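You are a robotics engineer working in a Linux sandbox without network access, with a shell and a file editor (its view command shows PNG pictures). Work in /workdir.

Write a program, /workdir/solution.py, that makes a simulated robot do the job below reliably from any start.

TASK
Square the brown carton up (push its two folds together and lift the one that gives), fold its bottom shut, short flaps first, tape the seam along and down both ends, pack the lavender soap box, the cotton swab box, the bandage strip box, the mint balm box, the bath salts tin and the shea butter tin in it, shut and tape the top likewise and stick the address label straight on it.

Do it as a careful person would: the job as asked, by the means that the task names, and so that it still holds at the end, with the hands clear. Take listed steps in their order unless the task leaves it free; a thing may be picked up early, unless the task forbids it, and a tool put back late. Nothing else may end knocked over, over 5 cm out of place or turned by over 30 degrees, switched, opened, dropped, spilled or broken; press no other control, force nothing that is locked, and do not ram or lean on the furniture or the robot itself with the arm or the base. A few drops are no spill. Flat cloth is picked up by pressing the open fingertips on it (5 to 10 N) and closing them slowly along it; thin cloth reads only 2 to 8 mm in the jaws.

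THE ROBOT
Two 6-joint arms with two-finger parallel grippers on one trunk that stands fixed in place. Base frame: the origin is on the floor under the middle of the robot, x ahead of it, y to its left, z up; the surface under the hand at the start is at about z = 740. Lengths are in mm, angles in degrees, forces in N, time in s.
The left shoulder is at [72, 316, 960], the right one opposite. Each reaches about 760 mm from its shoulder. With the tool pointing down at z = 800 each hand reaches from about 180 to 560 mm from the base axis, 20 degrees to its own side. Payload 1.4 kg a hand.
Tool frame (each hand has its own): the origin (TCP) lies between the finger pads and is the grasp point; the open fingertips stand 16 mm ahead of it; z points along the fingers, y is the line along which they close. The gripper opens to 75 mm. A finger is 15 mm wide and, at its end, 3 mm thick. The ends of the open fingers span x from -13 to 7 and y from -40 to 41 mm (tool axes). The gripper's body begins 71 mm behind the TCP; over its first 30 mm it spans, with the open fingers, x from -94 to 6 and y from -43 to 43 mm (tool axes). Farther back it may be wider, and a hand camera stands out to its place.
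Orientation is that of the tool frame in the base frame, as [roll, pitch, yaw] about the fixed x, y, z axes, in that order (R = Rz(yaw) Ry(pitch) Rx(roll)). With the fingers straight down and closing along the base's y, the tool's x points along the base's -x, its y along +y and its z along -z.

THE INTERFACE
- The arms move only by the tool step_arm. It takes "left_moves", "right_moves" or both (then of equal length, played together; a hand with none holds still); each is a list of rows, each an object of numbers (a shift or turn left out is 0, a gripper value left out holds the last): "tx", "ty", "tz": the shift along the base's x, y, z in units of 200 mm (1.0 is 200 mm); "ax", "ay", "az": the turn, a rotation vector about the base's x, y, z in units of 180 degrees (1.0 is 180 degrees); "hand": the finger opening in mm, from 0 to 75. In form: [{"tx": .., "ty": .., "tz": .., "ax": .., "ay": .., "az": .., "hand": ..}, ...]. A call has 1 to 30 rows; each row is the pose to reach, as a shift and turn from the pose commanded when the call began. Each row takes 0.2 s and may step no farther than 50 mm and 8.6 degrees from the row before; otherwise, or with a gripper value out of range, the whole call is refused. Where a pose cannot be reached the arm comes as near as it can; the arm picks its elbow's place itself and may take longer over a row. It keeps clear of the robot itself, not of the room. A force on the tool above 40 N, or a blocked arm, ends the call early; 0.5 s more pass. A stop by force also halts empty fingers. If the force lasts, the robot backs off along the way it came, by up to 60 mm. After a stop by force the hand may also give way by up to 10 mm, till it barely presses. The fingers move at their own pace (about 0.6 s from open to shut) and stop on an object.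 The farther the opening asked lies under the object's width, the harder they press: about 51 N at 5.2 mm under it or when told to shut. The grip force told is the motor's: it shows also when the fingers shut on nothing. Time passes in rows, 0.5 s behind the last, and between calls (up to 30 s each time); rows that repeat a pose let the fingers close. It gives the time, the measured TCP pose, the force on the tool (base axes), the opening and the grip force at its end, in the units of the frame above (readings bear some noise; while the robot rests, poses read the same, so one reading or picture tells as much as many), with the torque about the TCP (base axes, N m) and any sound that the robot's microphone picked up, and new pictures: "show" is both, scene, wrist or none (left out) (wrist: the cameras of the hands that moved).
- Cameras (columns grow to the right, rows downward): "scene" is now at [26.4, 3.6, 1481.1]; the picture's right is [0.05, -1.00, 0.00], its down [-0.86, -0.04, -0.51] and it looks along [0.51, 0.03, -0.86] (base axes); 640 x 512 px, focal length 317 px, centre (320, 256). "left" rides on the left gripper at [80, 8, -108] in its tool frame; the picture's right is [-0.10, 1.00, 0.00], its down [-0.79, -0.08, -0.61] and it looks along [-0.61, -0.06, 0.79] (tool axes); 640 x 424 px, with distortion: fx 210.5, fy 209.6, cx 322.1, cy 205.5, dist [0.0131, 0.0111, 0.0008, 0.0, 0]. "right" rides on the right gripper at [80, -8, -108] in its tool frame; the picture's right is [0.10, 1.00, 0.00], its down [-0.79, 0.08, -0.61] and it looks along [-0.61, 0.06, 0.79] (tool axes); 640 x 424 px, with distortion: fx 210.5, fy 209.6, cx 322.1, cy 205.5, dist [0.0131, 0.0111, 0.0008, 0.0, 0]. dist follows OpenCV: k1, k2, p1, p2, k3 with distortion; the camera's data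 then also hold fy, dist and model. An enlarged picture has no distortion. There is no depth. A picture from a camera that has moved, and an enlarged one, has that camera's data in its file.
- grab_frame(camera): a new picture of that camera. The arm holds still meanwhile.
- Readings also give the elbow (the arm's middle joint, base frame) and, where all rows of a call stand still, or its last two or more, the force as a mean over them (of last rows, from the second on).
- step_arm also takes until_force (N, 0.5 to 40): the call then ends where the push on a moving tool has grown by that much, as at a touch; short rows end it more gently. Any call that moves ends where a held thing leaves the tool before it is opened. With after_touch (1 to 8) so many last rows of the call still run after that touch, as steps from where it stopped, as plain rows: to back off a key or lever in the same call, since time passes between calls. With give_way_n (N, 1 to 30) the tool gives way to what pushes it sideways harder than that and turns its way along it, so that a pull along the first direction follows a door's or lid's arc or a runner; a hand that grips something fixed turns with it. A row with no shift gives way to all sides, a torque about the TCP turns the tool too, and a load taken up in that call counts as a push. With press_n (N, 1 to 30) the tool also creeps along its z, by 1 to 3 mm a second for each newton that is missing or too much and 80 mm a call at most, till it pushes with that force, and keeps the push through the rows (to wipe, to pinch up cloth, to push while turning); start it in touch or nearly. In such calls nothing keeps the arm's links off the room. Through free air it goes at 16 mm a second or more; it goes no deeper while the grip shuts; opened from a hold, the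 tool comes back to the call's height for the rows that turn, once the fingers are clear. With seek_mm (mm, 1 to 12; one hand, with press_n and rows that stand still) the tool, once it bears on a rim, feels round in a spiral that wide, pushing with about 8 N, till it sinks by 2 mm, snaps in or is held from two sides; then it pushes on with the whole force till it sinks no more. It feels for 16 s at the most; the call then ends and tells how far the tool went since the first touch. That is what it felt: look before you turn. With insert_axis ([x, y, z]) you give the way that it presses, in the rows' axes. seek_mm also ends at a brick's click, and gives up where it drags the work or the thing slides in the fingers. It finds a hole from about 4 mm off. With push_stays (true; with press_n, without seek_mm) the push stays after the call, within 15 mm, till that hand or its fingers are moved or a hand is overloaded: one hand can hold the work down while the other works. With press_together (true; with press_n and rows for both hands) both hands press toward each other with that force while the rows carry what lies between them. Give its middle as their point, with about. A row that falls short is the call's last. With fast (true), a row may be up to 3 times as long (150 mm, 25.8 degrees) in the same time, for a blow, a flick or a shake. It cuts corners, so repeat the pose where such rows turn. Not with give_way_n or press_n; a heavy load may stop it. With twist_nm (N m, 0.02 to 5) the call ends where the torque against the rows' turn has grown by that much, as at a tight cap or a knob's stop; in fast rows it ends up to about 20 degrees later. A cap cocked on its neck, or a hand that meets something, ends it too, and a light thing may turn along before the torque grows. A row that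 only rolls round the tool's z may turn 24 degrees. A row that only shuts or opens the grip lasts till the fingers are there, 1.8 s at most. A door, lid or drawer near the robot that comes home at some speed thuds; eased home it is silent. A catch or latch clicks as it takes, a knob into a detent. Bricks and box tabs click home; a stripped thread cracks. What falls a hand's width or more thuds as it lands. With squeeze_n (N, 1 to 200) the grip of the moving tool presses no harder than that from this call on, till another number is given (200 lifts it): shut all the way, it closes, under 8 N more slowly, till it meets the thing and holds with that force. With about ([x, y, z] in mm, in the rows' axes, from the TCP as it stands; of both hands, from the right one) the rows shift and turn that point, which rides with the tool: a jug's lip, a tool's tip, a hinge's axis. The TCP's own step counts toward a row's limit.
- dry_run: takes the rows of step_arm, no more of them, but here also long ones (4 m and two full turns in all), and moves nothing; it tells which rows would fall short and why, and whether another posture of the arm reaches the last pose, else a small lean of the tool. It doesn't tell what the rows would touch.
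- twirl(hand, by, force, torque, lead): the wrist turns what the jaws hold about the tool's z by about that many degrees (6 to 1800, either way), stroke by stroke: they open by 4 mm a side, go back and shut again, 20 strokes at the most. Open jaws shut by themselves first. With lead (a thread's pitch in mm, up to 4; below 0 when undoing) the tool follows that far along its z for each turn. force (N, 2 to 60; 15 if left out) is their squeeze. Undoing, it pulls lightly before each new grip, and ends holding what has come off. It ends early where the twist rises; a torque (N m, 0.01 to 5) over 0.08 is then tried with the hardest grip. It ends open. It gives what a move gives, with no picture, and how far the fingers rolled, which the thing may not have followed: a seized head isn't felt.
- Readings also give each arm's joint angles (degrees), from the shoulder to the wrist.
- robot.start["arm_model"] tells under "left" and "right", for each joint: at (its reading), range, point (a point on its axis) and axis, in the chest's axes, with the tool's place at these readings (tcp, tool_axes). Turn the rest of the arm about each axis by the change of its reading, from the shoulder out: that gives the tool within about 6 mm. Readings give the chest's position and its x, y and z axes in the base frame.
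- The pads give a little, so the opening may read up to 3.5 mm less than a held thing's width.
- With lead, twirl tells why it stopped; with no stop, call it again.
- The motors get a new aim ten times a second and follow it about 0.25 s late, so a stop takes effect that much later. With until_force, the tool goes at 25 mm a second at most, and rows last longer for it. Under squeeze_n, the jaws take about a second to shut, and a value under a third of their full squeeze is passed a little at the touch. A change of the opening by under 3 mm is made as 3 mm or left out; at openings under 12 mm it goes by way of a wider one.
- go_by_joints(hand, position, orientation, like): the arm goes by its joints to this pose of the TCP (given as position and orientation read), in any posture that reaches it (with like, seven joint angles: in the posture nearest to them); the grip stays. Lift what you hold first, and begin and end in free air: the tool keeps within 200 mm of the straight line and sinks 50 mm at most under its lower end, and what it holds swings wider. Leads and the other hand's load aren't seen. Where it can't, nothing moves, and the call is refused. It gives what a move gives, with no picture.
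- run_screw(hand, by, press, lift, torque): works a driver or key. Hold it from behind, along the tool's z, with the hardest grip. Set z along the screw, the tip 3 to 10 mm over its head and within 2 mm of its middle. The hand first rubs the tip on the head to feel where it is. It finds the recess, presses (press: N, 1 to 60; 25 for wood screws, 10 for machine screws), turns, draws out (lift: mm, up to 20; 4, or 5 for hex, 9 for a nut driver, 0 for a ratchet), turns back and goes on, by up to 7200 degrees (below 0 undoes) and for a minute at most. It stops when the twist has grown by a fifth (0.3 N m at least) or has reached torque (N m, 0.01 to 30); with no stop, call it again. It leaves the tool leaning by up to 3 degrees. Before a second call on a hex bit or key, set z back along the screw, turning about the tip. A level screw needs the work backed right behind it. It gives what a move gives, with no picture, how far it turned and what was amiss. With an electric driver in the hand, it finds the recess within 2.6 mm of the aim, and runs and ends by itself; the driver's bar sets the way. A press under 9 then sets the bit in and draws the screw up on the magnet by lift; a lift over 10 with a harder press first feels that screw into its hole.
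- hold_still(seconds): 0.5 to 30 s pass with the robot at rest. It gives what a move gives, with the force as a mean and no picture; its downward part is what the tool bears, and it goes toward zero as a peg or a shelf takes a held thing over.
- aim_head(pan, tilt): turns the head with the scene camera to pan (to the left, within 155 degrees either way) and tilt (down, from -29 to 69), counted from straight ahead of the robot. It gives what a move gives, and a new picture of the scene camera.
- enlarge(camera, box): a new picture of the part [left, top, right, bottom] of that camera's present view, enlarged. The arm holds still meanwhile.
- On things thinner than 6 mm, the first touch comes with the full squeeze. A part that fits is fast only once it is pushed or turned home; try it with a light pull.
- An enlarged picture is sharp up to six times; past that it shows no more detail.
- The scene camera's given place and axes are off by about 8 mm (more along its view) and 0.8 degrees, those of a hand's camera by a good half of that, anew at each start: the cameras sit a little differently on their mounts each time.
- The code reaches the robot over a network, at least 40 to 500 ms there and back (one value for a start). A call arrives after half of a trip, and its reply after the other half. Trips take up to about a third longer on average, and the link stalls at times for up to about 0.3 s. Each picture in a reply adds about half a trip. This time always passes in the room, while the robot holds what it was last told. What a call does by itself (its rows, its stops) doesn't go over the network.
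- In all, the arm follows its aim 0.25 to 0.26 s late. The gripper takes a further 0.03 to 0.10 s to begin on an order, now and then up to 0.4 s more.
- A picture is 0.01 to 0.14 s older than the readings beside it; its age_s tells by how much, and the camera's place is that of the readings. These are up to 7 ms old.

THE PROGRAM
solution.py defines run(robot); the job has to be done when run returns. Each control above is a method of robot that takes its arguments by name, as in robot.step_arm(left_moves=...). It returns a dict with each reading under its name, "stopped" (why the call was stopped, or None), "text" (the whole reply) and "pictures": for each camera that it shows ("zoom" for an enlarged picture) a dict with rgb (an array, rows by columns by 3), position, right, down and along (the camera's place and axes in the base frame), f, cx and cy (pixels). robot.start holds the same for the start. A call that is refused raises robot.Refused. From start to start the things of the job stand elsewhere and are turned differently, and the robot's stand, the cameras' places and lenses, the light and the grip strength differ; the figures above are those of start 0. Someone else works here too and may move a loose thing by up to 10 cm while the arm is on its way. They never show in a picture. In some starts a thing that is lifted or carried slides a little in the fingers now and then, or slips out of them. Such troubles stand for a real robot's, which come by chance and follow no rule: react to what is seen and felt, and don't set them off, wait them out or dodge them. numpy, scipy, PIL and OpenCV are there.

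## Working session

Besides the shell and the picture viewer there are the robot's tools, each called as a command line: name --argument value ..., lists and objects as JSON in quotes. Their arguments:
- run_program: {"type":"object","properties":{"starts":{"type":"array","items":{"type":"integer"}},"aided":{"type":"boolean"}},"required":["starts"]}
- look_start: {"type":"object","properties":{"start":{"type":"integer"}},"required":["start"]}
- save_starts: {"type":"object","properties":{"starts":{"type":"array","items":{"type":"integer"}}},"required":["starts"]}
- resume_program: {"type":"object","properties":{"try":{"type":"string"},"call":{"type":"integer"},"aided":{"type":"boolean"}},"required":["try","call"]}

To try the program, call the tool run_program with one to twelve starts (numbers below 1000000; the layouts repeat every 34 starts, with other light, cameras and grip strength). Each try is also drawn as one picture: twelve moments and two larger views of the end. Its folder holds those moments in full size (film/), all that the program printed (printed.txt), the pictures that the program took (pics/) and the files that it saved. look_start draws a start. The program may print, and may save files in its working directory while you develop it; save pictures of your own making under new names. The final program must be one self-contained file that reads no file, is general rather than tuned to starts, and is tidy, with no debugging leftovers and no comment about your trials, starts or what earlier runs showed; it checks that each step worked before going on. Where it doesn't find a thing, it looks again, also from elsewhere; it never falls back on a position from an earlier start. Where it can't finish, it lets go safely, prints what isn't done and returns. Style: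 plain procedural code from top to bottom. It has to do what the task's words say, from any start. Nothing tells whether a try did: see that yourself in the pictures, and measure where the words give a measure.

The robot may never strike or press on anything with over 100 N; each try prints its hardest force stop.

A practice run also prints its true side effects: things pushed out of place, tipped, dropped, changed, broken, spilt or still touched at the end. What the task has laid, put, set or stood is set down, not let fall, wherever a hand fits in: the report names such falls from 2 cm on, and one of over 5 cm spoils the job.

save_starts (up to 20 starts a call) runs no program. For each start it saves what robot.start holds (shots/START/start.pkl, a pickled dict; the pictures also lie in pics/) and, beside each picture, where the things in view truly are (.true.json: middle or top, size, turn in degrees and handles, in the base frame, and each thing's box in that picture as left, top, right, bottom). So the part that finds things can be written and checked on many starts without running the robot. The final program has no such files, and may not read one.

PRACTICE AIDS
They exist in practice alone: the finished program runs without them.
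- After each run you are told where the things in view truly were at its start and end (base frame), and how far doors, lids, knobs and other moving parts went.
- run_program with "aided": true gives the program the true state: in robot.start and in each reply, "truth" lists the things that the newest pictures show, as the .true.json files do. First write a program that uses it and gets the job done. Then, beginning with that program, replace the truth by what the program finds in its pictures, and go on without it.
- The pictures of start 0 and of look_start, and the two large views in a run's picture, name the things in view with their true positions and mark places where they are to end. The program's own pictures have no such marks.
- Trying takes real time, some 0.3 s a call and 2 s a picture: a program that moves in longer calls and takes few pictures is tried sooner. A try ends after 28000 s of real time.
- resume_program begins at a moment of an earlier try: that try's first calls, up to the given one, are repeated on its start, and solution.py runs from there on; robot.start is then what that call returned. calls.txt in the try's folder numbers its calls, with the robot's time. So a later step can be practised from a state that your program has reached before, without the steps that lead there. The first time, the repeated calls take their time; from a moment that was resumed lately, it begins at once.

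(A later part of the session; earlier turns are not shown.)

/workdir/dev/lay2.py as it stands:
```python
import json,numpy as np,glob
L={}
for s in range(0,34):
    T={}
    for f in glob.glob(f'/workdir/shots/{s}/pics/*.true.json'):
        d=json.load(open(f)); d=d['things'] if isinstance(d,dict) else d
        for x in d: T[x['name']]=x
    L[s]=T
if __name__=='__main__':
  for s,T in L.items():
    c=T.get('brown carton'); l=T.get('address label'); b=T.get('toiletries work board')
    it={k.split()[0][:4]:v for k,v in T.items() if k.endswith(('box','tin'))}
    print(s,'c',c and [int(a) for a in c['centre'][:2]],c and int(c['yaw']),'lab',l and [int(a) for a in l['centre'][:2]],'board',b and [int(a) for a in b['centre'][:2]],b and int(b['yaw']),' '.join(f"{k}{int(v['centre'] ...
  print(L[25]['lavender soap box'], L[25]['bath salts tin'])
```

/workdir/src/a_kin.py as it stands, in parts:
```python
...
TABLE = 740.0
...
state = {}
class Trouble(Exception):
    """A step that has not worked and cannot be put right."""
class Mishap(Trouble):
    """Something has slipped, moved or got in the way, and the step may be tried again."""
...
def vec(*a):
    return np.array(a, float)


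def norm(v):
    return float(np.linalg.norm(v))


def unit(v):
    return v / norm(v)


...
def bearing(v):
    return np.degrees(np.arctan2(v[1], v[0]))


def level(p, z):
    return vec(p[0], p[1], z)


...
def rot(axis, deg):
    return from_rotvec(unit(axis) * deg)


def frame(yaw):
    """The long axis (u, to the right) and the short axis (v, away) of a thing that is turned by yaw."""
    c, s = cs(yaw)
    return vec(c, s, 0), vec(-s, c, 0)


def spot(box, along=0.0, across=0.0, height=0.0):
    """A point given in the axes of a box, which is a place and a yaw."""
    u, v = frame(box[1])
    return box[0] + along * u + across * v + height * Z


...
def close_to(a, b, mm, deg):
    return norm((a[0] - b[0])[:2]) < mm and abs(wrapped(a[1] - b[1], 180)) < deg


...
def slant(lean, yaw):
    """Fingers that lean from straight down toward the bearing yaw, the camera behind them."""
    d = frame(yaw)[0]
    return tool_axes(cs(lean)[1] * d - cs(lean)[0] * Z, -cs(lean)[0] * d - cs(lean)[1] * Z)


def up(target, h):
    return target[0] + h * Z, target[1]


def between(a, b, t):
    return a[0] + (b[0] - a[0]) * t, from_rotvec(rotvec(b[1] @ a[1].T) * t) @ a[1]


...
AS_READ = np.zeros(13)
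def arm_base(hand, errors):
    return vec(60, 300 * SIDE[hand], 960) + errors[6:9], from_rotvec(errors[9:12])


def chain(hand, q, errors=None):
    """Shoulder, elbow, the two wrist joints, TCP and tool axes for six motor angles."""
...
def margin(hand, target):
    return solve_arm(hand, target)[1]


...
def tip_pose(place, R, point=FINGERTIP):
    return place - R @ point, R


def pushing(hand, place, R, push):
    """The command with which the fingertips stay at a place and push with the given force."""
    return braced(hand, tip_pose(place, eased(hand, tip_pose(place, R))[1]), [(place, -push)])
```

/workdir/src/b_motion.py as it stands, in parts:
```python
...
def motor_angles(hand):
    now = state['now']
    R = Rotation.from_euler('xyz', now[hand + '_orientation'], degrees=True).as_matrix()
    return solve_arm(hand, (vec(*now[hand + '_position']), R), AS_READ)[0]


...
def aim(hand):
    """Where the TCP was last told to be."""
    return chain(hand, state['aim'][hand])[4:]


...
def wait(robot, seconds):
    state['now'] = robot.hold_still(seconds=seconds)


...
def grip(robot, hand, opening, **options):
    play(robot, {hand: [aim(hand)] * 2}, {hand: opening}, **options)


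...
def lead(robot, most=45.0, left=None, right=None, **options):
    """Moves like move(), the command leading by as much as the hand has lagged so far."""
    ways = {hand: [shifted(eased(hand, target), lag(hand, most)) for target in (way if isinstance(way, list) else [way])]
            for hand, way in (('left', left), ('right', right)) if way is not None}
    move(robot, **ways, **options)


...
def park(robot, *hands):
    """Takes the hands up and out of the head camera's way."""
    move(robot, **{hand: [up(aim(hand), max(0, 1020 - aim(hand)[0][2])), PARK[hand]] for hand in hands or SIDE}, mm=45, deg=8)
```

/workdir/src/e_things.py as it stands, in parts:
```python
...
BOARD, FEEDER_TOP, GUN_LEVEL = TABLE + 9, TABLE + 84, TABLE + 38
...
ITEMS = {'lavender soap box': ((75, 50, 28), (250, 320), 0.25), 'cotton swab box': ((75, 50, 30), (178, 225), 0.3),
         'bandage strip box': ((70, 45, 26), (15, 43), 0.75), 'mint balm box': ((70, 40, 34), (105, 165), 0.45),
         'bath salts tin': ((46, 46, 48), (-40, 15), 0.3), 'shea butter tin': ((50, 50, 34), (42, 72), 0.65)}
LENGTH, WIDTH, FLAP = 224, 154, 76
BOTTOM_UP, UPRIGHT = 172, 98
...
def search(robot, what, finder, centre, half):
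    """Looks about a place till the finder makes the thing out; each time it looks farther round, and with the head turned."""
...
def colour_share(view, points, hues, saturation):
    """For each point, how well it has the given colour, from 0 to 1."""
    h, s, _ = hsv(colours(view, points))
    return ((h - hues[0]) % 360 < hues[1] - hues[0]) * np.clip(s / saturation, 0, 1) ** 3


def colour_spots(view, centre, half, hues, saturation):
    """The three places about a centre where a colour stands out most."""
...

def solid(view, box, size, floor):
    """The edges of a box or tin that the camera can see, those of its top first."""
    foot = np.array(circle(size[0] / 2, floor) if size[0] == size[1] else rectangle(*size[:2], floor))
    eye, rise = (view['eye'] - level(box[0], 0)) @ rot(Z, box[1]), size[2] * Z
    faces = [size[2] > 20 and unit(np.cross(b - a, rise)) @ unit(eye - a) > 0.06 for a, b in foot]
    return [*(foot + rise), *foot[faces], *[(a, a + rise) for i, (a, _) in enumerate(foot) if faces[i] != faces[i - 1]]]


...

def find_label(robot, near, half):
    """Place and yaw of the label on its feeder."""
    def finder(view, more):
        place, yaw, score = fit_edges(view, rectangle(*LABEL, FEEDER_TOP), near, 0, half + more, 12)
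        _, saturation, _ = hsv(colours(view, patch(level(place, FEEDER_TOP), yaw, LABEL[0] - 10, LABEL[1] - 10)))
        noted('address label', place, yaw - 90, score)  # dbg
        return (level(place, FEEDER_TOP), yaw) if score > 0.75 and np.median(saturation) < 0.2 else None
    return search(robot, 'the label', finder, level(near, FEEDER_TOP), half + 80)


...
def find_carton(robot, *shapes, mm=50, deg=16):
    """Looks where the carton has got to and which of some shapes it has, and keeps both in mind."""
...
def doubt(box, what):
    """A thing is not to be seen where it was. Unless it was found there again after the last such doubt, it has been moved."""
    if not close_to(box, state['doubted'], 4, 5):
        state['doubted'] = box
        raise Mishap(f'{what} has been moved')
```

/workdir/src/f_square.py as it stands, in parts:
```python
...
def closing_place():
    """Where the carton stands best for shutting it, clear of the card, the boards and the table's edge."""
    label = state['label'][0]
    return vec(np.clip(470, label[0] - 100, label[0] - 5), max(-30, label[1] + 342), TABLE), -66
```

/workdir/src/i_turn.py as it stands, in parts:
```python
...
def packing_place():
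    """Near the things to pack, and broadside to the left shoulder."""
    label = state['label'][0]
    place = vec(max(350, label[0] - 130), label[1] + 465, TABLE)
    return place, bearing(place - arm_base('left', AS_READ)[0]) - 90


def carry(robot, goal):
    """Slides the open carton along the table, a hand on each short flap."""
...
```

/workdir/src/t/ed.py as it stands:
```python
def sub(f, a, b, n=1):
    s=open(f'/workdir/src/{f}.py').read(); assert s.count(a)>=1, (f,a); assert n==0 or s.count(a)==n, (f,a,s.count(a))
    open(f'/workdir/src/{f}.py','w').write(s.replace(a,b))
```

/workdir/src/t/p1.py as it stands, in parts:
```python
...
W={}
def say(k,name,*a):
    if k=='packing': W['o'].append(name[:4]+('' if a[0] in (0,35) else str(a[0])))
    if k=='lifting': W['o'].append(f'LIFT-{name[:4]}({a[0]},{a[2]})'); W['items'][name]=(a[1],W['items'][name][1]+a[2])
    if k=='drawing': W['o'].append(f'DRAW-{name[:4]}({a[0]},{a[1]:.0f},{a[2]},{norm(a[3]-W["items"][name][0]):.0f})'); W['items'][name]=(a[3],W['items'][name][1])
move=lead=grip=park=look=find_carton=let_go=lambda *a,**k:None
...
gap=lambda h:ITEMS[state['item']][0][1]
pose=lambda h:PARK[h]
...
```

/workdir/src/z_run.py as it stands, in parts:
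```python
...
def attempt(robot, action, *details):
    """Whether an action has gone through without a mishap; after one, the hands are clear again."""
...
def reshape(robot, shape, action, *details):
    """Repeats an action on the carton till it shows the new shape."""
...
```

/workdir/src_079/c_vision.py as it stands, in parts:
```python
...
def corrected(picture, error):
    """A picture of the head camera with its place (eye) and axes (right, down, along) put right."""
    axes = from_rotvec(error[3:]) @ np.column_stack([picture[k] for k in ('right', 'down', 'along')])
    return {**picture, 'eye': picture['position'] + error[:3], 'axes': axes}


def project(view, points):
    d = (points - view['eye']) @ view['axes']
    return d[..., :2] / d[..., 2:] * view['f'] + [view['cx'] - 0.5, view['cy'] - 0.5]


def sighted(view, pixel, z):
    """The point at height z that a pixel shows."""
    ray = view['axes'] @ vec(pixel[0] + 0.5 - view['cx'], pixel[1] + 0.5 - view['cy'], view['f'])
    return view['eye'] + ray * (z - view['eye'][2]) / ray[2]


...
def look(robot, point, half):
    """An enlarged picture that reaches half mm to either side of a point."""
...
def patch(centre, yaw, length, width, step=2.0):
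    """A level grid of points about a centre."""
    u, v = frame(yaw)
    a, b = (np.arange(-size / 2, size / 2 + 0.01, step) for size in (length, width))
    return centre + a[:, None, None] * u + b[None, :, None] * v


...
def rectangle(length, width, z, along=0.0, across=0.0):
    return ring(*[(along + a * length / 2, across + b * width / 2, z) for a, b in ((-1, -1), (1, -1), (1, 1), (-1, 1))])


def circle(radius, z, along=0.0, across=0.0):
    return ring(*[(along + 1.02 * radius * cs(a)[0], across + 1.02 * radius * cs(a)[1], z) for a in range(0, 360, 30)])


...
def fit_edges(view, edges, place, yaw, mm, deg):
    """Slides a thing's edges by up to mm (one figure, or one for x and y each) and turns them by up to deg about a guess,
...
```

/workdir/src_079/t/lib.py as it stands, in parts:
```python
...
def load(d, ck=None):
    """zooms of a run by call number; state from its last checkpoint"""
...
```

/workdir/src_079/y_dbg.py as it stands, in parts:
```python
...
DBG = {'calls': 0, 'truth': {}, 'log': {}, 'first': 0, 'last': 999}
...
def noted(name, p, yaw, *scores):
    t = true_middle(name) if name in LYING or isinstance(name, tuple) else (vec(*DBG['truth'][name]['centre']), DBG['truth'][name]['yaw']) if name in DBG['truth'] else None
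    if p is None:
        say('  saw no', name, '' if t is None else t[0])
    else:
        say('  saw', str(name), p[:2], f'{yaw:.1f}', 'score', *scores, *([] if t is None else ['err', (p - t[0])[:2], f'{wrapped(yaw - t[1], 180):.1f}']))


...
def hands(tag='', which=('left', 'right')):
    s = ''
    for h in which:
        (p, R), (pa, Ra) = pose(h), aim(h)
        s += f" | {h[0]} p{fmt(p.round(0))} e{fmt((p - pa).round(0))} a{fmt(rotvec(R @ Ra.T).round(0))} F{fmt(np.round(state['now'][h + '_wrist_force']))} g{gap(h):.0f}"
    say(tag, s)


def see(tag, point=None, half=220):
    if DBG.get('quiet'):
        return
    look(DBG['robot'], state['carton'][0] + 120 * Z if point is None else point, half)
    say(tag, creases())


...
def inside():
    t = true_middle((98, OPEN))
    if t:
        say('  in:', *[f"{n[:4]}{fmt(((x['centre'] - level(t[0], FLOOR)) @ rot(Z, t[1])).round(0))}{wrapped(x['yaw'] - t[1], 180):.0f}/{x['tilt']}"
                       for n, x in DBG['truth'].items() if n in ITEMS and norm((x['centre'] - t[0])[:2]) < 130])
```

```bash
cd /workdir; sed -n '/stage 7/,$p' runs/083_start9/log.txt | cut -c1-220; ls runs/083_start9/pics | tail -32 | tr '\n' ' '; cat src/t/v.py; cat src/t/lib.py
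```

```text
#293 == stage 7 packing t=649
#294   saw lavender soap box [556.6 361.5] 72.2 score 0.70 0.78 err [-0.4 -1.5] -0.8
#295   saw cotton swab box [589.6 466.2] 72.3 score 0.74 0.79 err [-0.4 -1.8] -0.7
#296   saw bandage strip box [637.9 336] 72.4 score 0.77 0.44 err [-0.1 -2] -0.6
#297   saw mint balm box [670.1 440.8] 71.2 score 0.70 0.61 err [-0.9 -2.2] -1.8
#298   saw bath salts tin [712.1 311.3] 0.0 score 0.63 0.74 err [-1.9 -2.7] -73.0
#299   saw shea butter tin [744.9 415.8] 0.0 score 0.65 0.69 err [-2.1 -3.2] -73.0
#299 packing lavender soap box 35 72.20
#301   saw no lavender soap box [557 363 763]
#301 MISHAP the lavender soap box has been moved
#307   saw (98, (0, 0)) [434.1 83.1] -118.8 score 0.95 err [-4.3 -6.3] 0.2
#307   in:
#308   saw lavender soap box [556.7 361] 72.3 score 0.69 0.81 err [-0.3 -2] -0.7
#308 packing lavender soap box 35 72.29
#310   saw no lavender soap box [557 363 763]
#312 gripped  | l p[555 353 773] e[0 1 1] a[0 -0 -0] F[-1 -0 1] g50
#317 down  | l p[443 10 784] e[-2 3 -0] a[0 0 0] F[-0 1 1] g50
#321   saw (98, (0, 0)) [437.4 78.2] -120.2 score 0.97 err [-3.6 -4.3] -0.2
#321   in: lave[72 44 13]2/0
#321 packing cotton swab box 35 72.29
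#323   saw no cotton swab box [590 468 764]
#323 MISHAP the cotton swab box has been moved
#329   saw (98, (0, 0)) [437.4 78.2] -120.3 score 0.97 err [-3.6 -4.3] -0.3
#329   in: lave[72 44 13]2/0
#330   saw cotton swab box [589.8 466.6] 72.3 score 0.70 0.80 err [-0.2 -1.4] -0.7
#330 packing cotton swab box 35 72.29
#332   saw no cotton swab box [590 468 764]
#334 gripped  | l p[588 457 773] e[1 1 1] a[0 -0 -0] F[4 1 2] g49
#337   !! stopped in row 13 (left hand): the held thing left the tool; the commanded pose is now the measured one thud
#337 MISHAP stopped in row 13 (left hand): the held thing left the tool; the commanded pose is now the measured one
#343   saw (98, (0, 0)) [437.7 78] -120.2 score 0.97 err [-3.3 -4.5] -0.2
#343   in: lave[72 44 13]2/0
#344   saw no cotton swab box [519 246 755]
#345   saw cotton swab box [543.1 264] 12.7 score 0.43 0.26 err [24.1 18] -50.3
#347   saw cotton swab box [535.5 267.5] -14.4 score 0.47 0.41 err [16.5 21.5] -77.4
#350   saw cotton swab box [541.2 264] 13.3 score 0.40 0.19 err [22.2 18] -49.7
#356 STOPPED the cotton swab box is not to be seen
#357 END c[506 45 790] y-120.0 t90 
#357 END [568 -371 824] y-88.0 t0 [434 -326 778] y-87.0 t0
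356_zoom.json 356_zoom.png 368_zoom.json 368_zoom.png 370_zoom.json 370_zoom.png 376_zoom.json 376_zoom.png 377_zoom.json 377_zoom.png 380_zoom.json 380_zoom.png 391_zoom.json 391_zoom.png 392_zoom.json 392_zoom.png 393_zoom.json 393_zoom.png 394_scene.json 394_scene.png 395_zoom.json 395_zoom.png 396_scene.json 396_scene.png 397_scene.json 397_scene.png 398_zoom.json 398_zoom.png 399_scene.json 399_scene.png 405_scene.json 405_scene.png #!/usr/bin/env python3
"""v.py RUN cols width calls...  (a-b ranges; none: last 12)"""
import sys, glob, os
from PIL import Image, ImageDraw
d = (glob.glob(f'/workdir/runs/{sys.argv[1]}') or glob.glob(f'/workdir/runs/{sys.argv[1]}*'))[0]; cols, w = int(sys.argv[2]), int(sys.argv[3])
calls = [int(l.split()[0]) for l in open(d + '/calls.txt') if 'enlarge' in l]
fs = sorted(glob.glob(d + '/pics/*_zoom.png'), key=lambda f: int(os.path.basename(f).split('_')[0]))
z = dict(zip(calls[::-1], fs[::-1]))
want = [c for a in sys.argv[4:] for c in range(int(a.split('-')[0]), int(a.split('-')[-1]) + 1) if c in z] or sorted(z)[-12:]
h = int(w * .8); W = Image.new('RGB', (cols * w, -(-len(want) // cols) * h))
for i, c in enumerate(want):
    m = Image.open(z[c]).convert('RGB').resize((w, h), Image.LANCZOS); dr = ImageDraw.Draw(m); dr.rectangle([0, 0, 30, 12], fill='black'); dr.text((2, 0), str(c), fill='yellow')
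    W.paste(m, (i % cols * w, i // cols * h))
W.save('/workdir/pics/m.png'); print(want)
import glob, pickle, json, sys, time, os
for f in sorted(glob.glob('/workdir/src/[a-x]_*.py')): exec(open(f).read())
exec(open('/workdir/src/y_dbg.py').read())
from PIL import Image
def load(d, ck=None):
    """zooms of a run by call number; state from its last checkpoint"""
    d = (glob.glob(f'/workdir/runs/{d}') or glob.glob(f'/workdir/runs/{d}*'))[0]
    cks = sorted(glob.glob(d + '/ck*.pkl'), key=lambda f: int(f.split('ck')[-1][:-4]))
    if cks: state.update(pickle.load(open(cks[-1] if ck is None else f'{d}/ck{ck}.pkl', 'rb')))
    else:
        s = open(d + '/solution.py').read(); state.update(pickle.loads(base64.b64decode(eval(s.split("DBG['resume'] = ")[1].split('\n')[0]))))
    calls = [int(l.split()[0]) for l in open(d + '/calls.txt') if 'enlarge' in l]
    fs = sorted(glob.glob(d + '/pics/*_zoom.png'), key=lambda f: int(os.path.basename(f).split('_')[0]))
    log = pickle.load(open(d + '/truth.pkl', 'rb'))
    return dict(zip(calls[::-1], fs[::-1])), log
def view_of(f):
    p = {k: np.array(v) if isinstance(v, list) else v for k, v in json.load(open(f[:-3] + 'json')).items()}
    return corrected({**p, 'rgb': np.array(Image.open(f).convert('RGB'))}, state['camera_error'])
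def draw(im, view, edges, place, yaw, col=(0, 255, 0)):
    for e in edges: cv2.line(im, *[tuple(map(int, project(view, level(place, 0) + rot(Z, yaw) @ vec(*q)))) for q in e], col, 1)
def sheet(ims, cols=3, w=620):
    ims = [cv2.resize(m, (w, int(w * .8)), interpolation=cv2.INTER_AREA) for m in ims]
    ims += [ims[0] * 0] * (-len(ims) % cols)
    Image.fromarray(np.vstack([np.hstack(ims[i:i + cols]) for i in range(0, len(ims), cols)])).save('/workdir/pics/m.png')
```

```bash
cd /workdir; python3 src/t/v.py 083 3 460 301 323 330 344 345 347
```

```text
[301, 323, 330, 344, 345, 347]
```

View /workdir/pics/m.png

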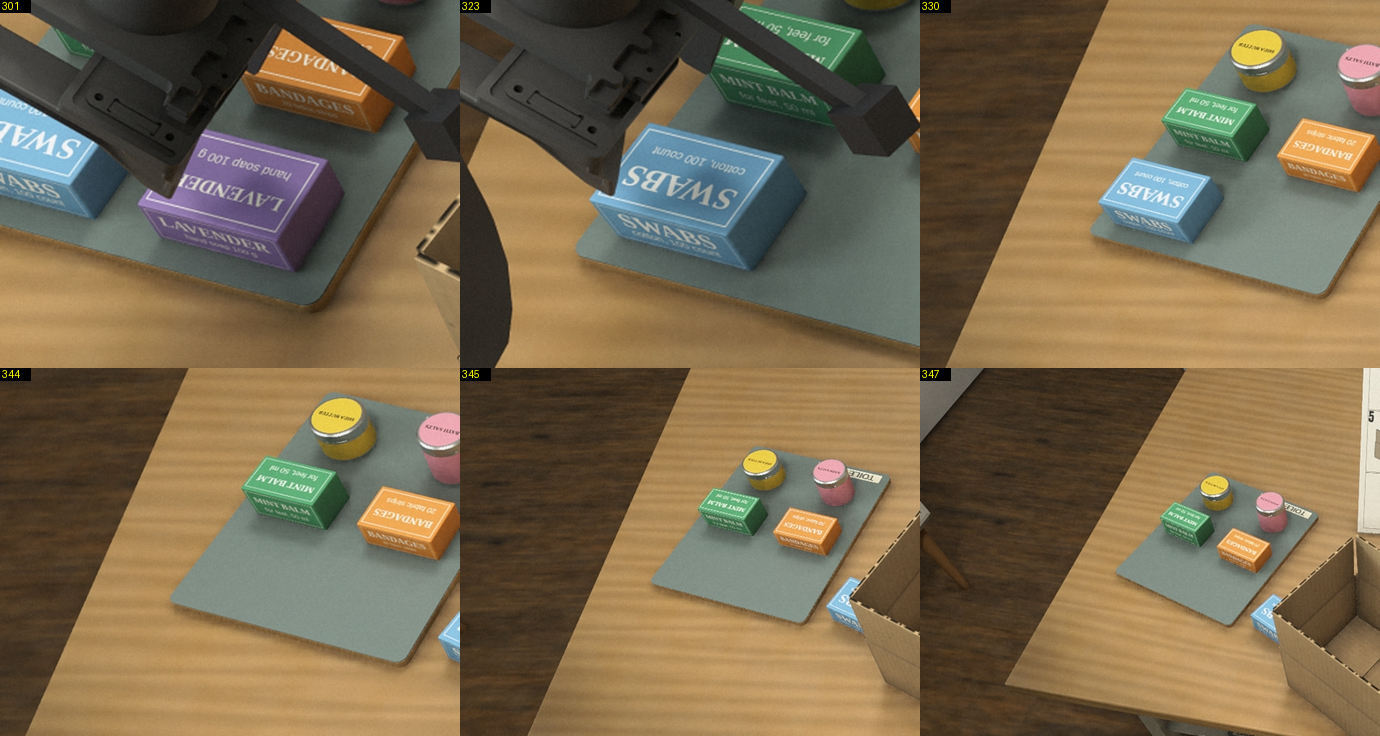

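```bash
cd /workdir; ls shots | wc -l; python3 - <<'E'
import json,glob,numpy as np
for s in (0,1,5,9,16,21,26,33):
    fs=glob.glob(f'shots/{s}/pics/*scene*.true.json')
    if not fs: continue
    t=json.load(open(fs[0])); t=t['things'] if isinstance(t,dict) else t
    if s==0: print([x['name'] for x in t])
    it=[x for x in t if x['name'].endswith(('box','tin'))]
    print(s,np.mean([x['centre'] for x in it],0).round(0),[x['yaw'] for x in it],[ (x['name'],x['centre'],x.get('yaw'),x.get('size')) for x in t if 'board' in x['name'] or 'tray' in x['name']])
E
cat src/t/p1.py; cat src/t/ed.py
```

```text
34
['brown carton', 'lavender soap box', 'brown carton inside', 'cotton swab box', 'bandage strip box', 'mint balm box', 'bath salts tin', 'shea butter tin', 'address label', 'brown carton back bottom flap', 'brown carton right bottom flap', 'brown carton front bottom flap', 'brown carton back wall', 'brown carton left bottom flap', 'brown carton left wall', 'brown carton back top flap']
0 [452. 382. 766.] [178.0, 178.0, 178.0, 178.0, 178.0, 178.0] []
1 [628. 448. 766.] [-75.0, -75.0, -75.0, -75.0, -75.0, -75.0] []
5 [437. 324. 766.] [141.0, 141.0, 141.0, 141.0, 141.0, 141.0] [('toiletries work board', [441.0, 329.0, 744.0], 141.0, [220.0, 260.0, 9.0])]
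9 [653. 391. 766.] [73.0, 73.0, 73.0, 73.0, 73.0, 73.0] []
16 [585. 399. 766.] [93.0, 93.0, 93.0, 93.0, 93.0, 93.0] []
21 [481. 435. 766.] [-121.0, -121.0, -121.0, -121.0, -121.0, -121.0] [('toiletries work board', [475.0, 439.0, 744.0], -121.0, [220.0, 260.0, 9.0])]
26 [654. 459. 766.] [-146.0, -146.0, -146.0, -146.0, -146.0, -146.0] []
33 [577. 304. 766.] [116.0, 116.0, 116.0, 116.0, 116.0, 116.0] []
"""offline packing plan: p1.py layouts nrandom"""
import sys, glob, time
src=''.join(open(f).read() for f in sorted(glob.glob('/workdir/src/[a-x]_*.py')))+open('/workdir/src/z_run.py').read()
src=''.join(l.replace('# dbg','') if 'say(' in l and ("'lifting" in l or "'drawing" in l or "'packing" in l) else l for l in src.splitlines(True))
exec(''.join(l for l in src.splitlines(True) if not l.rstrip().endswith('# dbg')))
exec(open('/workdir/dev/lay2.py').read().split("if __name__")[0])
W={}
def say(k,name,*a):
    if k=='packing': W['o'].append(name[:4]+('' if a[0] in (0,35) else str(a[0])))
    if k=='lifting': W['o'].append(f'LIFT-{name[:4]}({a[0]},{a[2]})'); W['items'][name]=(a[1],W['items'][name][1]+a[2])
    if k=='drawing': W['o'].append(f'DRAW-{name[:4]}({a[0]},{a[1]:.0f},{a[2]},{norm(a[3]-W["items"][name][0]):.0f})'); W['items'][name]=(a[3],W['items'][name][1])
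move=lead=grip=park=look=find_carton=let_go=lambda *a,**k:None
def item_in(v,name,c,*a):
    if W.get('move') and W['move'][0]==name: W['items'][name]=W.pop('move')[1]; W['o'].append('MOVED-'+name[:4]); return None
    return c,0
gap=lambda h:ITEMS[state['item']][0][1]
pose=lambda h:PARK[h]
find_item=lambda r,name,*a:W['items'][name]
print_=print; print=lambda *a:None
rng=np.random.default_rng(1)
for n in (range(34) if sys.argv[1]=='all' else map(int,sys.argv[1].split(','))):
  for k in range(max(1,int(sys.argv[2]))):
    T=L[n]; l=T['address label']; lab=vec(*l['centre']),l['yaw']+90
    state.clear(); state.update(errors={h:USUAL[6:19] for h in SIDE},label=lab,doubted=(Z,0)); state['carton']=packing_place()
    W.clear(); W.update(o=[],items={k:(level(T[k]['centre'],0),T[k]['yaw']) for k in ITEMS})
    if int(sys.argv[2]):
        B=dict(centre=np.mean([T[k]['centre'] for k in ITEMS],0),yaw=T['lavender soap box']['yaw'],size=(240,260)); state['items']=dict(W['items'])
        while True:
            name=list(ITEMS)[rng.integers(6)]; p=W['items'][name][0]+rng.uniform(40,100)*frame(rng.uniform(0,360))[0]
            d=np.abs((p-level(B['centre'],0))@rot(Z,B['yaw']))
            if d[0]<B['size'][0]/2-15 and d[1]<B['size'][1]/2-15 and clearance(outline(name,p,W['items'][name][1]),name)>-1 : break
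        W['move']=name,(p,W['items'][name][1])
    t=time.time()
    try: pack(None)
    except Trouble as e: W['o'].append('TROUBLE '+str(e)+str([(norm(b[0][:2]-vec(60,300)).__round__()) for b in state['items'].values()]))
    if any(o[:4].isupper() and o[:4]!='MOVE' for o in W['o']) or len(sys.argv)>3: print_(n,*W['o'],f'{time.time()-t:.0f}s',flush=True)
def sub(f, a, b, n=1):
    s=open(f'/workdir/src/{f}.py').read(); assert s.count(a)>=1, (f,a); assert n==0 or s.count(a)==n, (f,a,s.count(a))
    open(f'/workdir/src/{f}.py','w').write(s.replace(a,b))
```

```bash
cd /workdir/src; cp -r /workdir/src /workdir/src_083; python3 - <<'E'
import sys; sys.path.insert(0,'t')
from ed import sub
s=open('e_things.py').read()
a=s.index('def solid('); b=s.index('def find_label(')
new='''def is_round(size):
    return size[0] == size[1]


def solid(view, box, size, floor):
    """The edges of a box or tin that the camera can see, those of its top first."""
    eye, rise = (view['eye'] - level(box[0], 0)) @ rot(Z, box[1]), size[2] * Z
    foot = np.array(circle(size[0] / 2, floor) if is_round(size) else rectangle(*size[:2], floor))
    if size[0] == size[2] != size[1]:
        side = np.sign(eye[1])
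        foot = np.array(circle(size[0] / 2, -size[1] / 2)) @ rot(X, 90 * side) + (floor + size[2] / 2) * Z
        rise = side * size[1] * Y
    faces = [size[2] > 20 and unit(np.cross(b - a, rise)) @ unit(eye - a) > 0.06 for a, b in foot]
    return [*(foot + rise), *foot[faces], *[(a, a + rise) for i, (a, _) in enumerate(foot) if faces[i] != faces[i - 1]]]


def item_fit(view, name, guess, mm, deg):
    """An item's place, yaw and size as it lies, near a guess of these, and how well its edges and its colour fit there."""
    (_, hues, saturation), floor, size = ITEMS[name], guess[0][2], guess[2]
    place, yaw, score = fit_edges(view, solid(view, guess, size, floor), *guess[:2], mm, 0 if is_round(size) else deg)
    share = np.mean([colour_share(view, patch(level(place, floor + h * size[2]), yaw, 0.7 * size[0], 0.7 * size[1]), hues, saturation)
                     for h in (0.2, 0.9)])
    return (level(place, floor), yaw, size), score * min(1, 0.7 + share) * (share > 0.04)


def item_in(view, name, centre, half, tipped=False):
    """An item that stands within half mm of a centre, or None. Tipped: it may also lie on another of its sides."""
    (a, b, c), hues, saturation = ITEMS[name]
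    fits = [item_fit(view, name, (level(seed, BOARD), yaw, size), 28, 15)
            for seed in colour_spots(view, level(centre, BOARD + 0.6 * c), half, hues, saturation)
            for size in {(a, b, c), (a, c, b), (b, c, a)} if tipped or size == (a, b, c)
            for yaw in range(0, 180, 180 if is_round(size) else 30)]
    box, score = max(fits, key=lambda fit: fit[1], default=(None, 0))
    noted(name, *(box or (None, None))[:2], score, *(box[2:] if tipped and box else ()))  # dbg
    return box if score > 0.52 else None


def find_item(robot, name, near, half, tipped=False):
    return search(robot, 'the ' + name, lambda view, more: item_in(view, name, near, half + more, tipped), level(near, BOARD + 30), half + 40)


'''
open('e_things.py','w').write(s[:a]+new+s[b:])
E
cat > j_pack.py <<'E'
# ---------------------------------------------------------------- packing

FLOOR, RIM = TABLE + 8, TABLE + UPRIGHT + FLAP
# Each slot: toward which end it lies (0: in the middle), and whether in the far row. They are filled in this order.
SLOTS = {'box': [(1, True), (-1, True), (1, False), (-1, False)], 'tin': [(0, True), (0, False)]}


def hand_points(target, opening):
    """Points on the outline of the fingers, the gripper's body and its camera."""
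    fingers = [(x, s * (opening / 2 + thick), z) for z, back, thick in ((16, -5, 3), (1, -18, 6), (-14, -32, 8), (-40, -62, 17), (-55, -94, 25))
               for x in np.linspace(back, 6, 4) for s in (-1, 1)]
    body = [(x, y, z) for x in (-94, -44, 6) for y in (-43, 0, 43) for z in (-71, -101)]
    camera = [(x, y, z) for x in (68, 92) for y in (-19, 19) for z in (-97, -119)]
    motor = [(x, y, z) for x, y in ((-73, 0), (-13, 0), (-43, 30), (-43, -30)) for z in (-130, -166, -196)]
    return target[0] + np.array(fingers + body + camera + motor) @ target[1].T


def outside(points, box):
    """How far some points stay from a box, which is a place, a yaw and a size."""
    return (np.abs((points - spot(box, height=box[2][2] / 2)) @ rot(Z, box[1])) - vec(*box[2]) / 2).max(-1).min()


def clearance(points, name):
    """How far some points stay from the table, the board, the open carton and all items still to pack but the named one."""
    boxes = [state['board'], (*state['carton'], (LENGTH, WIDTH, RIM - TABLE))] + [box for other, box in state['items'].items() if other != name]
    return min(points[:, 2].min() - TABLE, *[outside(points, box) for box in boxes])


def outline(box):
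    return patch(spot(box, height=20), box[1], *box[2][:2], 5).reshape(-1, 3)


def hold_height(box):
    return max(box[2][2] - 12, 25)


def opening_for(box):
    return min(box[2][1] + 22, 75)


def room_for(name, target):
    """How far the left hand stays from its joints' limits, and its open fingers from all else, as it comes down on an item."""
    room, opening = min(margin('left', up(target, h)) for h in (0, 60)), opening_for(state['items'][name])
    return room, min(clearance(hand_points(up(target, h), opening), name) for h in (0, 20, 40, 60)) if room > 2 else 0


def plan_grasp(name, box, leans, back, spare=0):
    """The left hand's best pose on an item, back mm short of its middle, and its lean: across a box, or from any side on a tin.
    None if all are out of reach."""
    best = -np.inf, None
    for yaw, lean, tilt in product(range(0, 360, 20) if is_round(box[2]) else (box[1], box[1] + 180), leans, (0, -6, 6, -12, 12)):
        place = spot((box[0], yaw), -back, 0, hold_height(box) + abs(tilt) / 3 + max(0, lean - 50) / 1.5)
        target = place, rot(frame(yaw)[0], tilt) @ slant(lean, yaw)
        room, free = room_for(name, target)
        merit = min(room, 12) / 2 + min(free, 8) - abs(tilt) - abs(lean - leans[0]) / 2
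        if room > 2 + spare and free > 2.5 + spare and merit > best[0]:
            best = merit, (target, lean)
    return best[1]


def packing_grasp(name, box, spare=0):
    """A grasp with which the hand also fits into the carton."""
    return plan_grasp(name, box, *(((0, -7, 7, 14), 0) if name.endswith('tin') else ((35, 28, 42, 50), 10)), spare)


def holds_item():
    return 'taken from' in state and abs(gap('left') - state['items'][state['item']][2][1]) < 9


def carry_item(robot, way, **options):
    lead(robot, 8, left=way, rest=1, **options)
    if not holds_item():
        raise Mishap(f'the {state["item"]} is not in the fingers')


def take_item(robot, name, target, height):
    """Grips an item, after a last look whether it is still there, and lifts it to a height."""
    box, state['item'] = state['items'][name], name
    move(robot, left=[(level(target[0], RIM + 70), target[1]), up(target, 60)], grips={'left': opening_for(box)}, rest=1)
    seen, score = item_fit(look(robot, spot(box, height=20), 110), name, box, 16, 12)
    noted(name, *seen[:2], score)  # dbg
    if score < 0.42 or not close_to(seen, box, 5, 7):
        doubt(box, 'the ' + name)
    lead(robot, left=target, mm=12, rest=1)
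    grip(robot, 'left', 0, squeeze_n=12)
    hands('gripped', ['left'])  # dbg
    state['taken from'] = target
    carry_item(robot, up(target, 60), mm=12)
    dropping(robot, 0)  # dbg
    carry_item(robot, (level(target[0], height), target[1]), mm=25)


def set_down(robot, way):
    """Carries an item to the start of a way and down it, lets go and comes back up.
    Where something may lie beneath, it goes down in steps till it is borne."""
    dropping(robot, 1, way)  # dbg
    carry_item(robot, way[0], mm=25, deg=6)
    if state['jumbled'] and len(way) > 3:
        carry_item(robot, way[1:-3], mm=10, deg=4)
        for target in [between(a, b, t) for a, b in zip(way[-4:], way[-3:]) for t in (0.25, 0.5, 0.75, 1)]:
            move(robot, left=target, mm=10, deg=4, rest=1)
            hands('  step', ['left'])  # dbg
            if pose('left')[0][2] > target[0][2] + 6:
                break
    else:
        carry_item(robot, way[1:], mm=10, deg=4)
    hands('down', ['left']); see('down', pose('left')[0], half=180)  # dbg
    del state['taken from']
    grip(robot, 'left', gap('left') + 10)
    start = up(pose('left'), 22)
    move(robot, left=[start] + [target for target in way[::-1] if target[0][2] > start[0][2]], mm=14, deg=5)
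    park(robot, 'left')


def way_in(item, slot, lean):
    """The left hand's poses from above the open carton down to a slot, its heel and its camera passing the rim one by one."""
    (end, far), (length, width, _) = slot, item[2]
    box, low = state['carton'], FLOOR + hold_height(item) + 6
    yaw = box[1] + (180 if end < 0 else 0)

    def at(along, across, z, tilt):
        R = rot(frame(box[1])[0], tilt) @ slant(np.clip(lean, 35, 40) if end else np.clip(lean, -3, 3), yaw)
        return level(spot(box, (end or 1) * along, across), max(z, low)), R
    across, tilt = (70 - max(width, 40) / 2, 20) if far else (-18, 2)
    if end:
        last = 95 - max(length, 70) / 2
        inner = 46 if (0, far) in state['slots']['tin'] else last
        way = [(38, 0, RIM + 60, 0), (38, 0, RIM + 18, 0), (57, 0, RIM - 14, 0), (57, 0, RIM - 40, 0), (inner, 0.15 * across, RIM - 75, 0.2 * tilt),
               (inner, 0.85 * across, low + 38, 0.8 * tilt), (max(inner, 50), across, low + 14, tilt), (last, across, low + tilt / 5, tilt)]
    else:
        way = [(-6, 0, RIM + 65, 0), (-6, 0, RIM - 60, 0), (2, 0.25 * across, RIM - 84, 0.3 * tilt),
               (2, 0.9 * across, low + 42, 0.9 * tilt), (-3, across, low + 20, tilt), (-4, across, low + tilt / 5, tilt)]
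    return [at(*w) for w in way]


def count_packed(name):
    del state['items'][name], state['slots'][name[-3:]][0]


def put_in(robot, name):
    """Packs an item. False if the hand cannot take it in a way that also fits into the carton."""
    grasp = packing_grasp(name, state['items'][name])
    if grasp is None:
        return False
    say('packing', name, grasp[1], bearing(-grasp[0][1][:, 0]))  # dbg
    way = way_in(state['items'][name], state['slots'][name[-3:]][0], grasp[1])
    take_item(robot, name, grasp[0], way[0][0][2])
    set_down(robot, way)
    count_packed(name)
    return True


def lift_near(robot, name):
    """Lifts an item to a free place where it can be taken for packing. False if there is no such way."""
    box = state['items'][name]
    grasp = plan_grasp(name, box, (0, 15, 30, 42, 50, 56), 6 if name.endswith('tin') else box[2][0] / 3.6)
    for turn, place in product((0, 30, -30, 60, -60, 90, -90), state['places']) if grasp else ():
        goal = place, box[1] + turn, box[2]
        there = place + rot(Z, turn) @ (grasp[0][0] - box[0]), rot(Z, turn) @ grasp[0][1]
        if clearance(outline(goal), name) > 10 and min(room_for(name, there)) > 4 and packing_grasp(name, goal, 3):
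            say('lifting', name, grasp[1], place, turn)  # dbg
            take_item(robot, name, grasp[0], there[0][2] + 80)
            set_down(robot, [up(there, h) for h in (80, 30, 2)])
            state['items'][name] = goal
            return True
    return False


def draw_near(robot, name):
    """A fingertip on its top draws a box to a free place where it can be taken. False if there is no such way."""
    box = start, yaw, (length, width, height) = state['items'][name]
    outward = unit(level(start - arm_base('left', AS_READ)[0], 0))
    near_edge = 1 / np.max(np.abs(outward @ rot(Z, yaw))[:2] / vec(length / 2, width / 2))
    for place in sorted(state['places'], key=lambda place: norm(place - start)) if name.endswith('box') and start[2] == BOARD else ():
        way = np.linspace(start, place, 6)
        if (norm(place - start) < 25 or clearance(np.vstack([outline((p, *box[1:])) for p in way[1:]]), name) < 5
                or not packing_grasp(name, (place, *box[1:]), 3)):
            continue
        for lean, back, roll in product((15, 22, 28, 33), (-6, 0, near_edge - 20), (0, 60, -60, 90, -90, 113, -113)):
            R, path = slant(lean, bearing(outward)) @ rot(Z, roll), way - back * outward + height * Z
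            poses = [tip_pose(p, R) for p in (path[0] + 30 * Z, *path)]
            if all(margin('left', p) > 2.5 and clearance(hand_points(p, 0), name) > 5 for p in poses):
                say('drawing', name, lean, back, roll, place)  # dbg
                state['item'] = name
                move(robot, left=[up(poses[0], 150), poses[0]], grips={'left': 0})
                move(robot, left=[poses[1], pushing('left', path[0], R, -4 * Z)], mm=7, rest=1)
                move(robot, left=[pushing('left', p, R, 2 * unit(place - start) - 4 * Z) for p in path], mm=8, rest=1)
                hands('drawn', ['left'])  # dbg
                move(robot, left=[up(pose('left'), h) for h in (0, 50)], mm=12)
                park(robot, 'left')
                return True
    return False


def lies_inside(robot, name):
    """Whether the left hand's camera sees an item's colour on the floor of the carton."""
    box, R = state['carton'], slant(-10, state['carton'][1] + 90)
    move(robot, left=(level(box[0], RIM + 140) - R @ vec(80, 8, -108), R), grips={'left': 75}, rest=2)
    share = colour_share(hand_view(robot, 'left'), patch(level(box[0], FLOOR + 30), box[1], 200, 130), *ITEMS[name][1:])
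    park(robot, 'left')
    say('  inside', name, cv2.GaussianBlur(share, (0, 0), 5).max())  # dbg
    return cv2.GaussianBlur(share, (0, 0), 5).max() > 0.55


def find_again(robot, name):
    """Looks for the item that was handled last: where it should be, in the carton, and at last with the carton out of the way."""
    place, _, size = state['items'][name]
    box = item_in(look(robot, level(place, BOARD + 30), 170), name, place, 130, size != ITEMS[name][0])
    if box is None and lies_inside(robot, name):
        count_packed(name)
        state['jumbled'] = True
        return
    if box is None:
        middle = (place + state['carton'][0]) / 2
        carry(robot, closing_place())
        box = find_item(robot, name, middle, 220, True)
    if outside(level(box[0], BOARD), state['board']) > 0:
        view = look(robot, box[0], 110)
        box = item_fit(view, name, (sighted(view, project(view, box[0]), TABLE), *box[1:]), 6, 5)[0]
    state['items'][name] = box


def pack_next(robot):
    """Packs an item or brings one into reach; the boxes go first, as far as they can.
    The carton makes way for an item that lies off the board or too close to it."""
    strays = [name for name, box in state['items'].items() if box[0][2] < BOARD]
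    for place, ways in ((packing_place(), (put_in, lift_near, draw_near)), (closing_place(), (lift_near, draw_near)))[bool(strays):]:
        carry(robot, place)
        for kind, way in product(SLOTS, ways):
            if any(way(robot, name) for name in strays or list(state['items']) if name.endswith(kind)):
                return
    raise Trouble('the hand does not reach the ' + ', the '.join(strays or state['items']))


E
python3 - <<'E'
import sys; sys.path.insert(0,'t')
from ed import sub
sub('z_run', """    state['slots'] = {kind: list(slots) for kind, slots in SLOTS.items()}
    for _ in range(24):
        attempt(robot, pack_next)
        find_carton(robot, mm=30, deg=10)
        inside()  # dbg
        if not items:
            return
        if state['item'] in items:
            items[state['item']] = find_item(robot, state['item'], items[state['item']][0], 150)
""", """    state['board'] = level(np.mean([box[0] for box in items.values()], 0), TABLE), items['cotton swab box'][1], (220, 260, BOARD - TABLE)
    state.update(slots={kind: list(slots) for kind, slots in SLOTS.items()}, jumbled=False, item=None)
    for _ in range(24):
        attempt(robot, pack_next)
        find_carton(robot, mm=30, deg=10)
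        if state['item'] in items:
            attempt(robot, find_again, state['item'])
        inside()  # dbg
        if not items:
            return
""")
sub('z_run', "[place for place, _ in items.values()]", "[box[0] for box in items.values()]")
sub('c_vision', '''def colours(view, points):''', '''def hand_view(robot, hand, target=None):
    """A picture of a hand's camera, its place and axes being those that it has with the TCP at a target, or where it is."""
    view = corrected(robot.grab_frame(camera=hand)['pictures'][hand], np.zeros(6))
    (p, R), (true_p, true_R) = chain(hand, motor_angles(hand), AS_READ)[4:], target or pose(hand)
    return {**view, 'eye': true_p + true_R @ R.T @ (view['eye'] - p), 'axes': true_R @ R.T @ view['axes']}


def colours(view, points):''')
sub('h_tape', """    picture = robot.grab_frame(camera='right')['pictures']['right']
    p, R = chain('right', motor_angles('right'), AS_READ)[4:]
    pads = R @ np.column_stack([X, -Z, Y])
    view = {**picture, 'eye': (picture['position'] - p) @ pads, 'axes': pads.T @ corrected(picture, np.zeros(6))['axes']}
""", """    view = hand_view(robot, 'right', (np.zeros(3), rot(X, 90)))
""")
E
cat >> y_dbg.py <<'E'
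def dropping(robot, phase, way=None):
    """practice: DBG['drop'] = {item prefix: t}; t<0 drop after first lift; 0..1 on the way to the carton; >1 inside"""
    t = DBG.get('drop', {}).get(state['item'][:4])
    if t is None or (t < 0) != (phase == 0):
        return
    del DBG['drop'][state['item'][:4]]
    if t > 1:
        move(robot, left=way[:int(t) + 1], mm=20, deg=5)
    elif t >= 0:
        move(robot, left=between(aim('left'), way[0], t), mm=25, deg=6)
    grip(robot, 'left', 75); wait(robot, 1); grip(robot, 'left', 0, squeeze_n=12)
    raise Mishap('practice drop')


E
python3 -c "
import numpy as np
X,Y,Z=np.eye(3); print(np.column_stack([X,-Z,Y]).T)
import cv2; print(cv2.Rodrigues(np.radians([90.,0,0]))[0].round())"
python3 mk.py final; sed -i "s/for k in ITEMS})$/for k in ITEMS})/" t/p1.py
```

```text
[[ 1.  0.  0.]
 [-0. -0. -1.]
 [ 0.  1.  0.]]
[[ 1.  0.  0.]
 [ 0.  0. -1.]
 [ 0.  1.  0.]]
```

```bash
cd /workdir/src; python3 - <<'E'
import sys; sys.path.insert(0,'t')
from ed import sub
s=open('j_pack.py').read()
a=s.index('def set_down('); b=s.index('def way_in(')
new='''def lower_item(robot, way, feeling):
    """Takes an item down a way. Feeling: something may lie beneath, so the last part goes in steps till the item is borne."""
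    last = [between(a, b, t) for a, b in zip(way[-4:], way[-3:]) for t in (0.25, 0.5, 0.75, 1)] if feeling else []
    try:
        carry_item(robot, way[:-3] if feeling else way, mm=10, deg=4)
        for target in last:
            move(robot, left=target, mm=10, deg=4, rest=1)
            hands('  step', ['left'])  # dbg
            if pose('left')[0][2] > target[0][2] + 6:
                break
    except Mishap:
        if not holds_item() or pose('left')[0][2] > way[-1][0][2] + 40:
            raise


def set_down(robot, way, feeling=False):
    """Carries an item to the start of a way and down it, lets go and comes back up."""
    dropping(robot, 1, way)  # dbg
    carry_item(robot, way[0], mm=25, deg=6)
    try:
        dropping(robot, 2, way)  # dbg
        lower_item(robot, way, feeling)
        hands('down', ['left']); see('down', pose('left')[0], half=180)  # dbg
        del state['taken from']
        grip(robot, 'left', gap('left') + 10)
    finally:
        start = up(pose('left'), 22)
        move(robot, left=[start] + [target for target in way[::-1] if target[0][2] > start[0][2]], mm=14, deg=5)
    park(robot, 'left')


'''
open('j_pack.py','w').write(s[:a]+new+s[b:])
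sub('j_pack',"""    set_down(robot, way)
    count_packed""","""    set_down(robot, way, state['jumbled'])
    count_packed""")
sub('y_dbg',"if t is None or (t < 0) != (phase == 0):","if t is None or phase != (0 if t < 0 else 1 if t <= 1 else 2):")
s=open('t/p1.py').read()
s=s.replace("W['items'][name]=(a[1],W['items'][name][1]+a[2])","W['items'][name]=(a[1],W['items'][name][1]+a[2],W['items'][name][2])").replace("W['items'][name]=(a[3],W['items'][name][1])","W['items'][name]=(a[3],*W['items'][name][1:])")
s=s.replace("move=lead=grip=park=look=find_carton=let_go=","carry=move=lead=grip=park=look=find_carton=let_go=")
s=s.replace("""def item_in(v,name,c,*a):
    if W.get('move') and W['move'][0]==name: W['items'][name]=W.pop('move')[1]; W['o'].append('MOVED-'+name[:4]); return None
    return c,0""","""def item_fit(v,name,c,*a):
    if W.get('move') and W['move'][0]==name: W['items'][name]=W.pop('move')[1]; W['o'].append('MOVED-'+name[:4]); return c,0
    return c,1
def find_again(r,name): state['items'][name]=W['items'][name]""")
s=s.replace("(level(T[k]['centre'],0),T[k]['yaw'])","(level(T[k]['centre'],BOARD),T[k]['yaw'],ITEMS[k][0])")
s=s.replace("state['items']=dict(W['items'])","state['items']=dict(W['items']); state['board']=(Z*0,0,(1,1,1))").replace("outline(name,p,W['items'][name][1])","outline((p,*W['items'][name][1:]))").replace("(p,W['items'][name][1])","(p,*W['items'][name][1:])")
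open('t/p1.py','w').write(s)
E
python3 t/p1.py all 0; echo "DBG['drop']={'lave':0.5,'band':3,'bath':0.35}" > /tmp/x.py; python3 mk.py from=083:7 last=7 /tmp/x.py
```

```text
1 bath DRAW-band(15,-6,113,53) band DRAW-lave(33,0,113,138) lave DRAW-mint(15,-6,-113,123) mint DRAW-cott(33,0,-113,177) cott shea 2s
9 lave cott band mint50 LIFT-bath(50,0) bath LIFT-shea(56,0) shea 1s
16 lave cott band mint LIFT-bath(42,0) bath LIFT-shea(42,0) shea 2s
21 lave band LIFT-cott(0,0) cott LIFT-mint(0,0) mint bath shea 1s
26 cott mint band50 LIFT-lave(56,0) lave shea-7 LIFT-bath(42,0) bath-7 1s
33 lave cott band mint shea LIFT-bath(42,0) bath 1s
resume 083_start9 call 293
```

run_program --starts '[9]' --aided true

```text
start 9: the program ran to its end; ended at 59 s after 27 calls; force stops 0; side effects: none; picture: runs/084_start9/film.png
truly, at the start (base frame, mm): lavender soap box middle [557.0, 363.0, 763.0], turned 73.0 degrees; brown carton inside top [474.0, 113.0, 818.0], turned -104.0 degrees; cotton swab box middle [590.0, 468.0, 764.0], turned 73.0 degrees; bandage strip box middle [638.0, 338.0, 762.0], turned 73.0 degrees; mint balm box middle [671.0, 443.0, 766.0], turned 73.0 degrees; bath salts tin middle [714.0, 314.0, 773.0], turned 73.0 degrees; shea butter tin middle [747.0, 419.0, 766.0], turned 73.0 degrees; address label middle [568.0, -371.0, 824.0], turned -88.0 degrees; brown carton back bottom flap middle [394.0, -22.0, 751.0], turned to 0.0 degrees (shut 90.0, open 0.0); brown carton right bottom flap middle [389.0, -57.0, 744.0], turned to -0.0 degrees (shut 90.0, open 0.0); brown carton front bottom flap middle [431.0, 124.0, 742.0], turned to 0.0 degrees (shut 90.0, open 0.0); brown carton back wall middle [477.0, -43.0, 751.0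], turned to 178.0 degrees (shut 90.0, open 0.0); brown carton left bottom flap middle [443.0, 157.0, 748.0], turned to 0.0 degrees (shut 90.0, open 0.0); brown carton left wall middle [523.0, 136.0, 748.0], turned to 2.0 degrees (shut 90.0, open 0.0); brown carton back top flap middle [561.0, -64.0, 751.0], turned to 0.0 degrees (shut 90.0, open 0.0); brown carton front top flap middle [598.0, 81.0, 742.0], turned to 0.0 degrees (shut 90.0, open 0.0)
truly, at the end (base frame, mm): lavender soap box middle [557.0, 363.0, 763.0], turned 73.0 degrees; brown carton inside top [474.0, 113.0, 818.0], turned -104.0 degrees; cotton swab box middle [590.0, 468.0, 764.0], turned 73.0 degrees; bandage strip box middle [638.0, 338.0, 762.0], turned 73.0 degrees; mint balm box middle [671.0, 443.0, 766.0], turned 73.0 degrees; bath salts tin middle [714.0, 314.0, 773.0], turned 73.0 degrees; shea butter tin middle [747.0, 419.0, 766.0], turned 73.0 degrees; address label middle [568.0, -371.0, 824.0], turned -88.0 degrees
truly, parts that move: brown carton back bottom flap turns from 90 (shut) to 0 (open) degrees: 0 at the start, 0 to 0 on the way, 0 at the end; brown carton right bottom flap turns from 90 (shut) to 0 (open) degrees: -0 at the start, -0 to -0 on the way, -0 at the end; brown carton front bottom flap turns from 90 (shut) to 0 (open) degrees: 0 at the start, 0 to 0 on the way, 0 at the end; brown carton back wall turns from 90 (shut) to 0 (open) degrees: 178 at the start, 178 to 178 on the way, 178 at the end; brown carton left bottom flap turns from 90 (shut) to 0 (open) degrees: 0 at the start, 0 to 0 on the way, 0 at the end; brown carton left wall turns from 90 (shut) to 0 (open) degrees: 2 at the start, 2 to 2 on the way, 2 at the end; brown carton back top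 flap turns from 90 (shut) to 0 (open) degrees: 0 at the start, 0 to 0 on the way, 0 at the end; brown carton front top flap turns from 90 (shut) to 0 (open) degrees: 0 at the start, 0 to 0 on the way, 0 at the end
Mishap: the lavender soap box has been moved.
Stopped at packing: the carton is not to be seen. Not done: packing, bringing it back, folding the top shut, taping the top, putting the tape gun back, sticking the label on.
```

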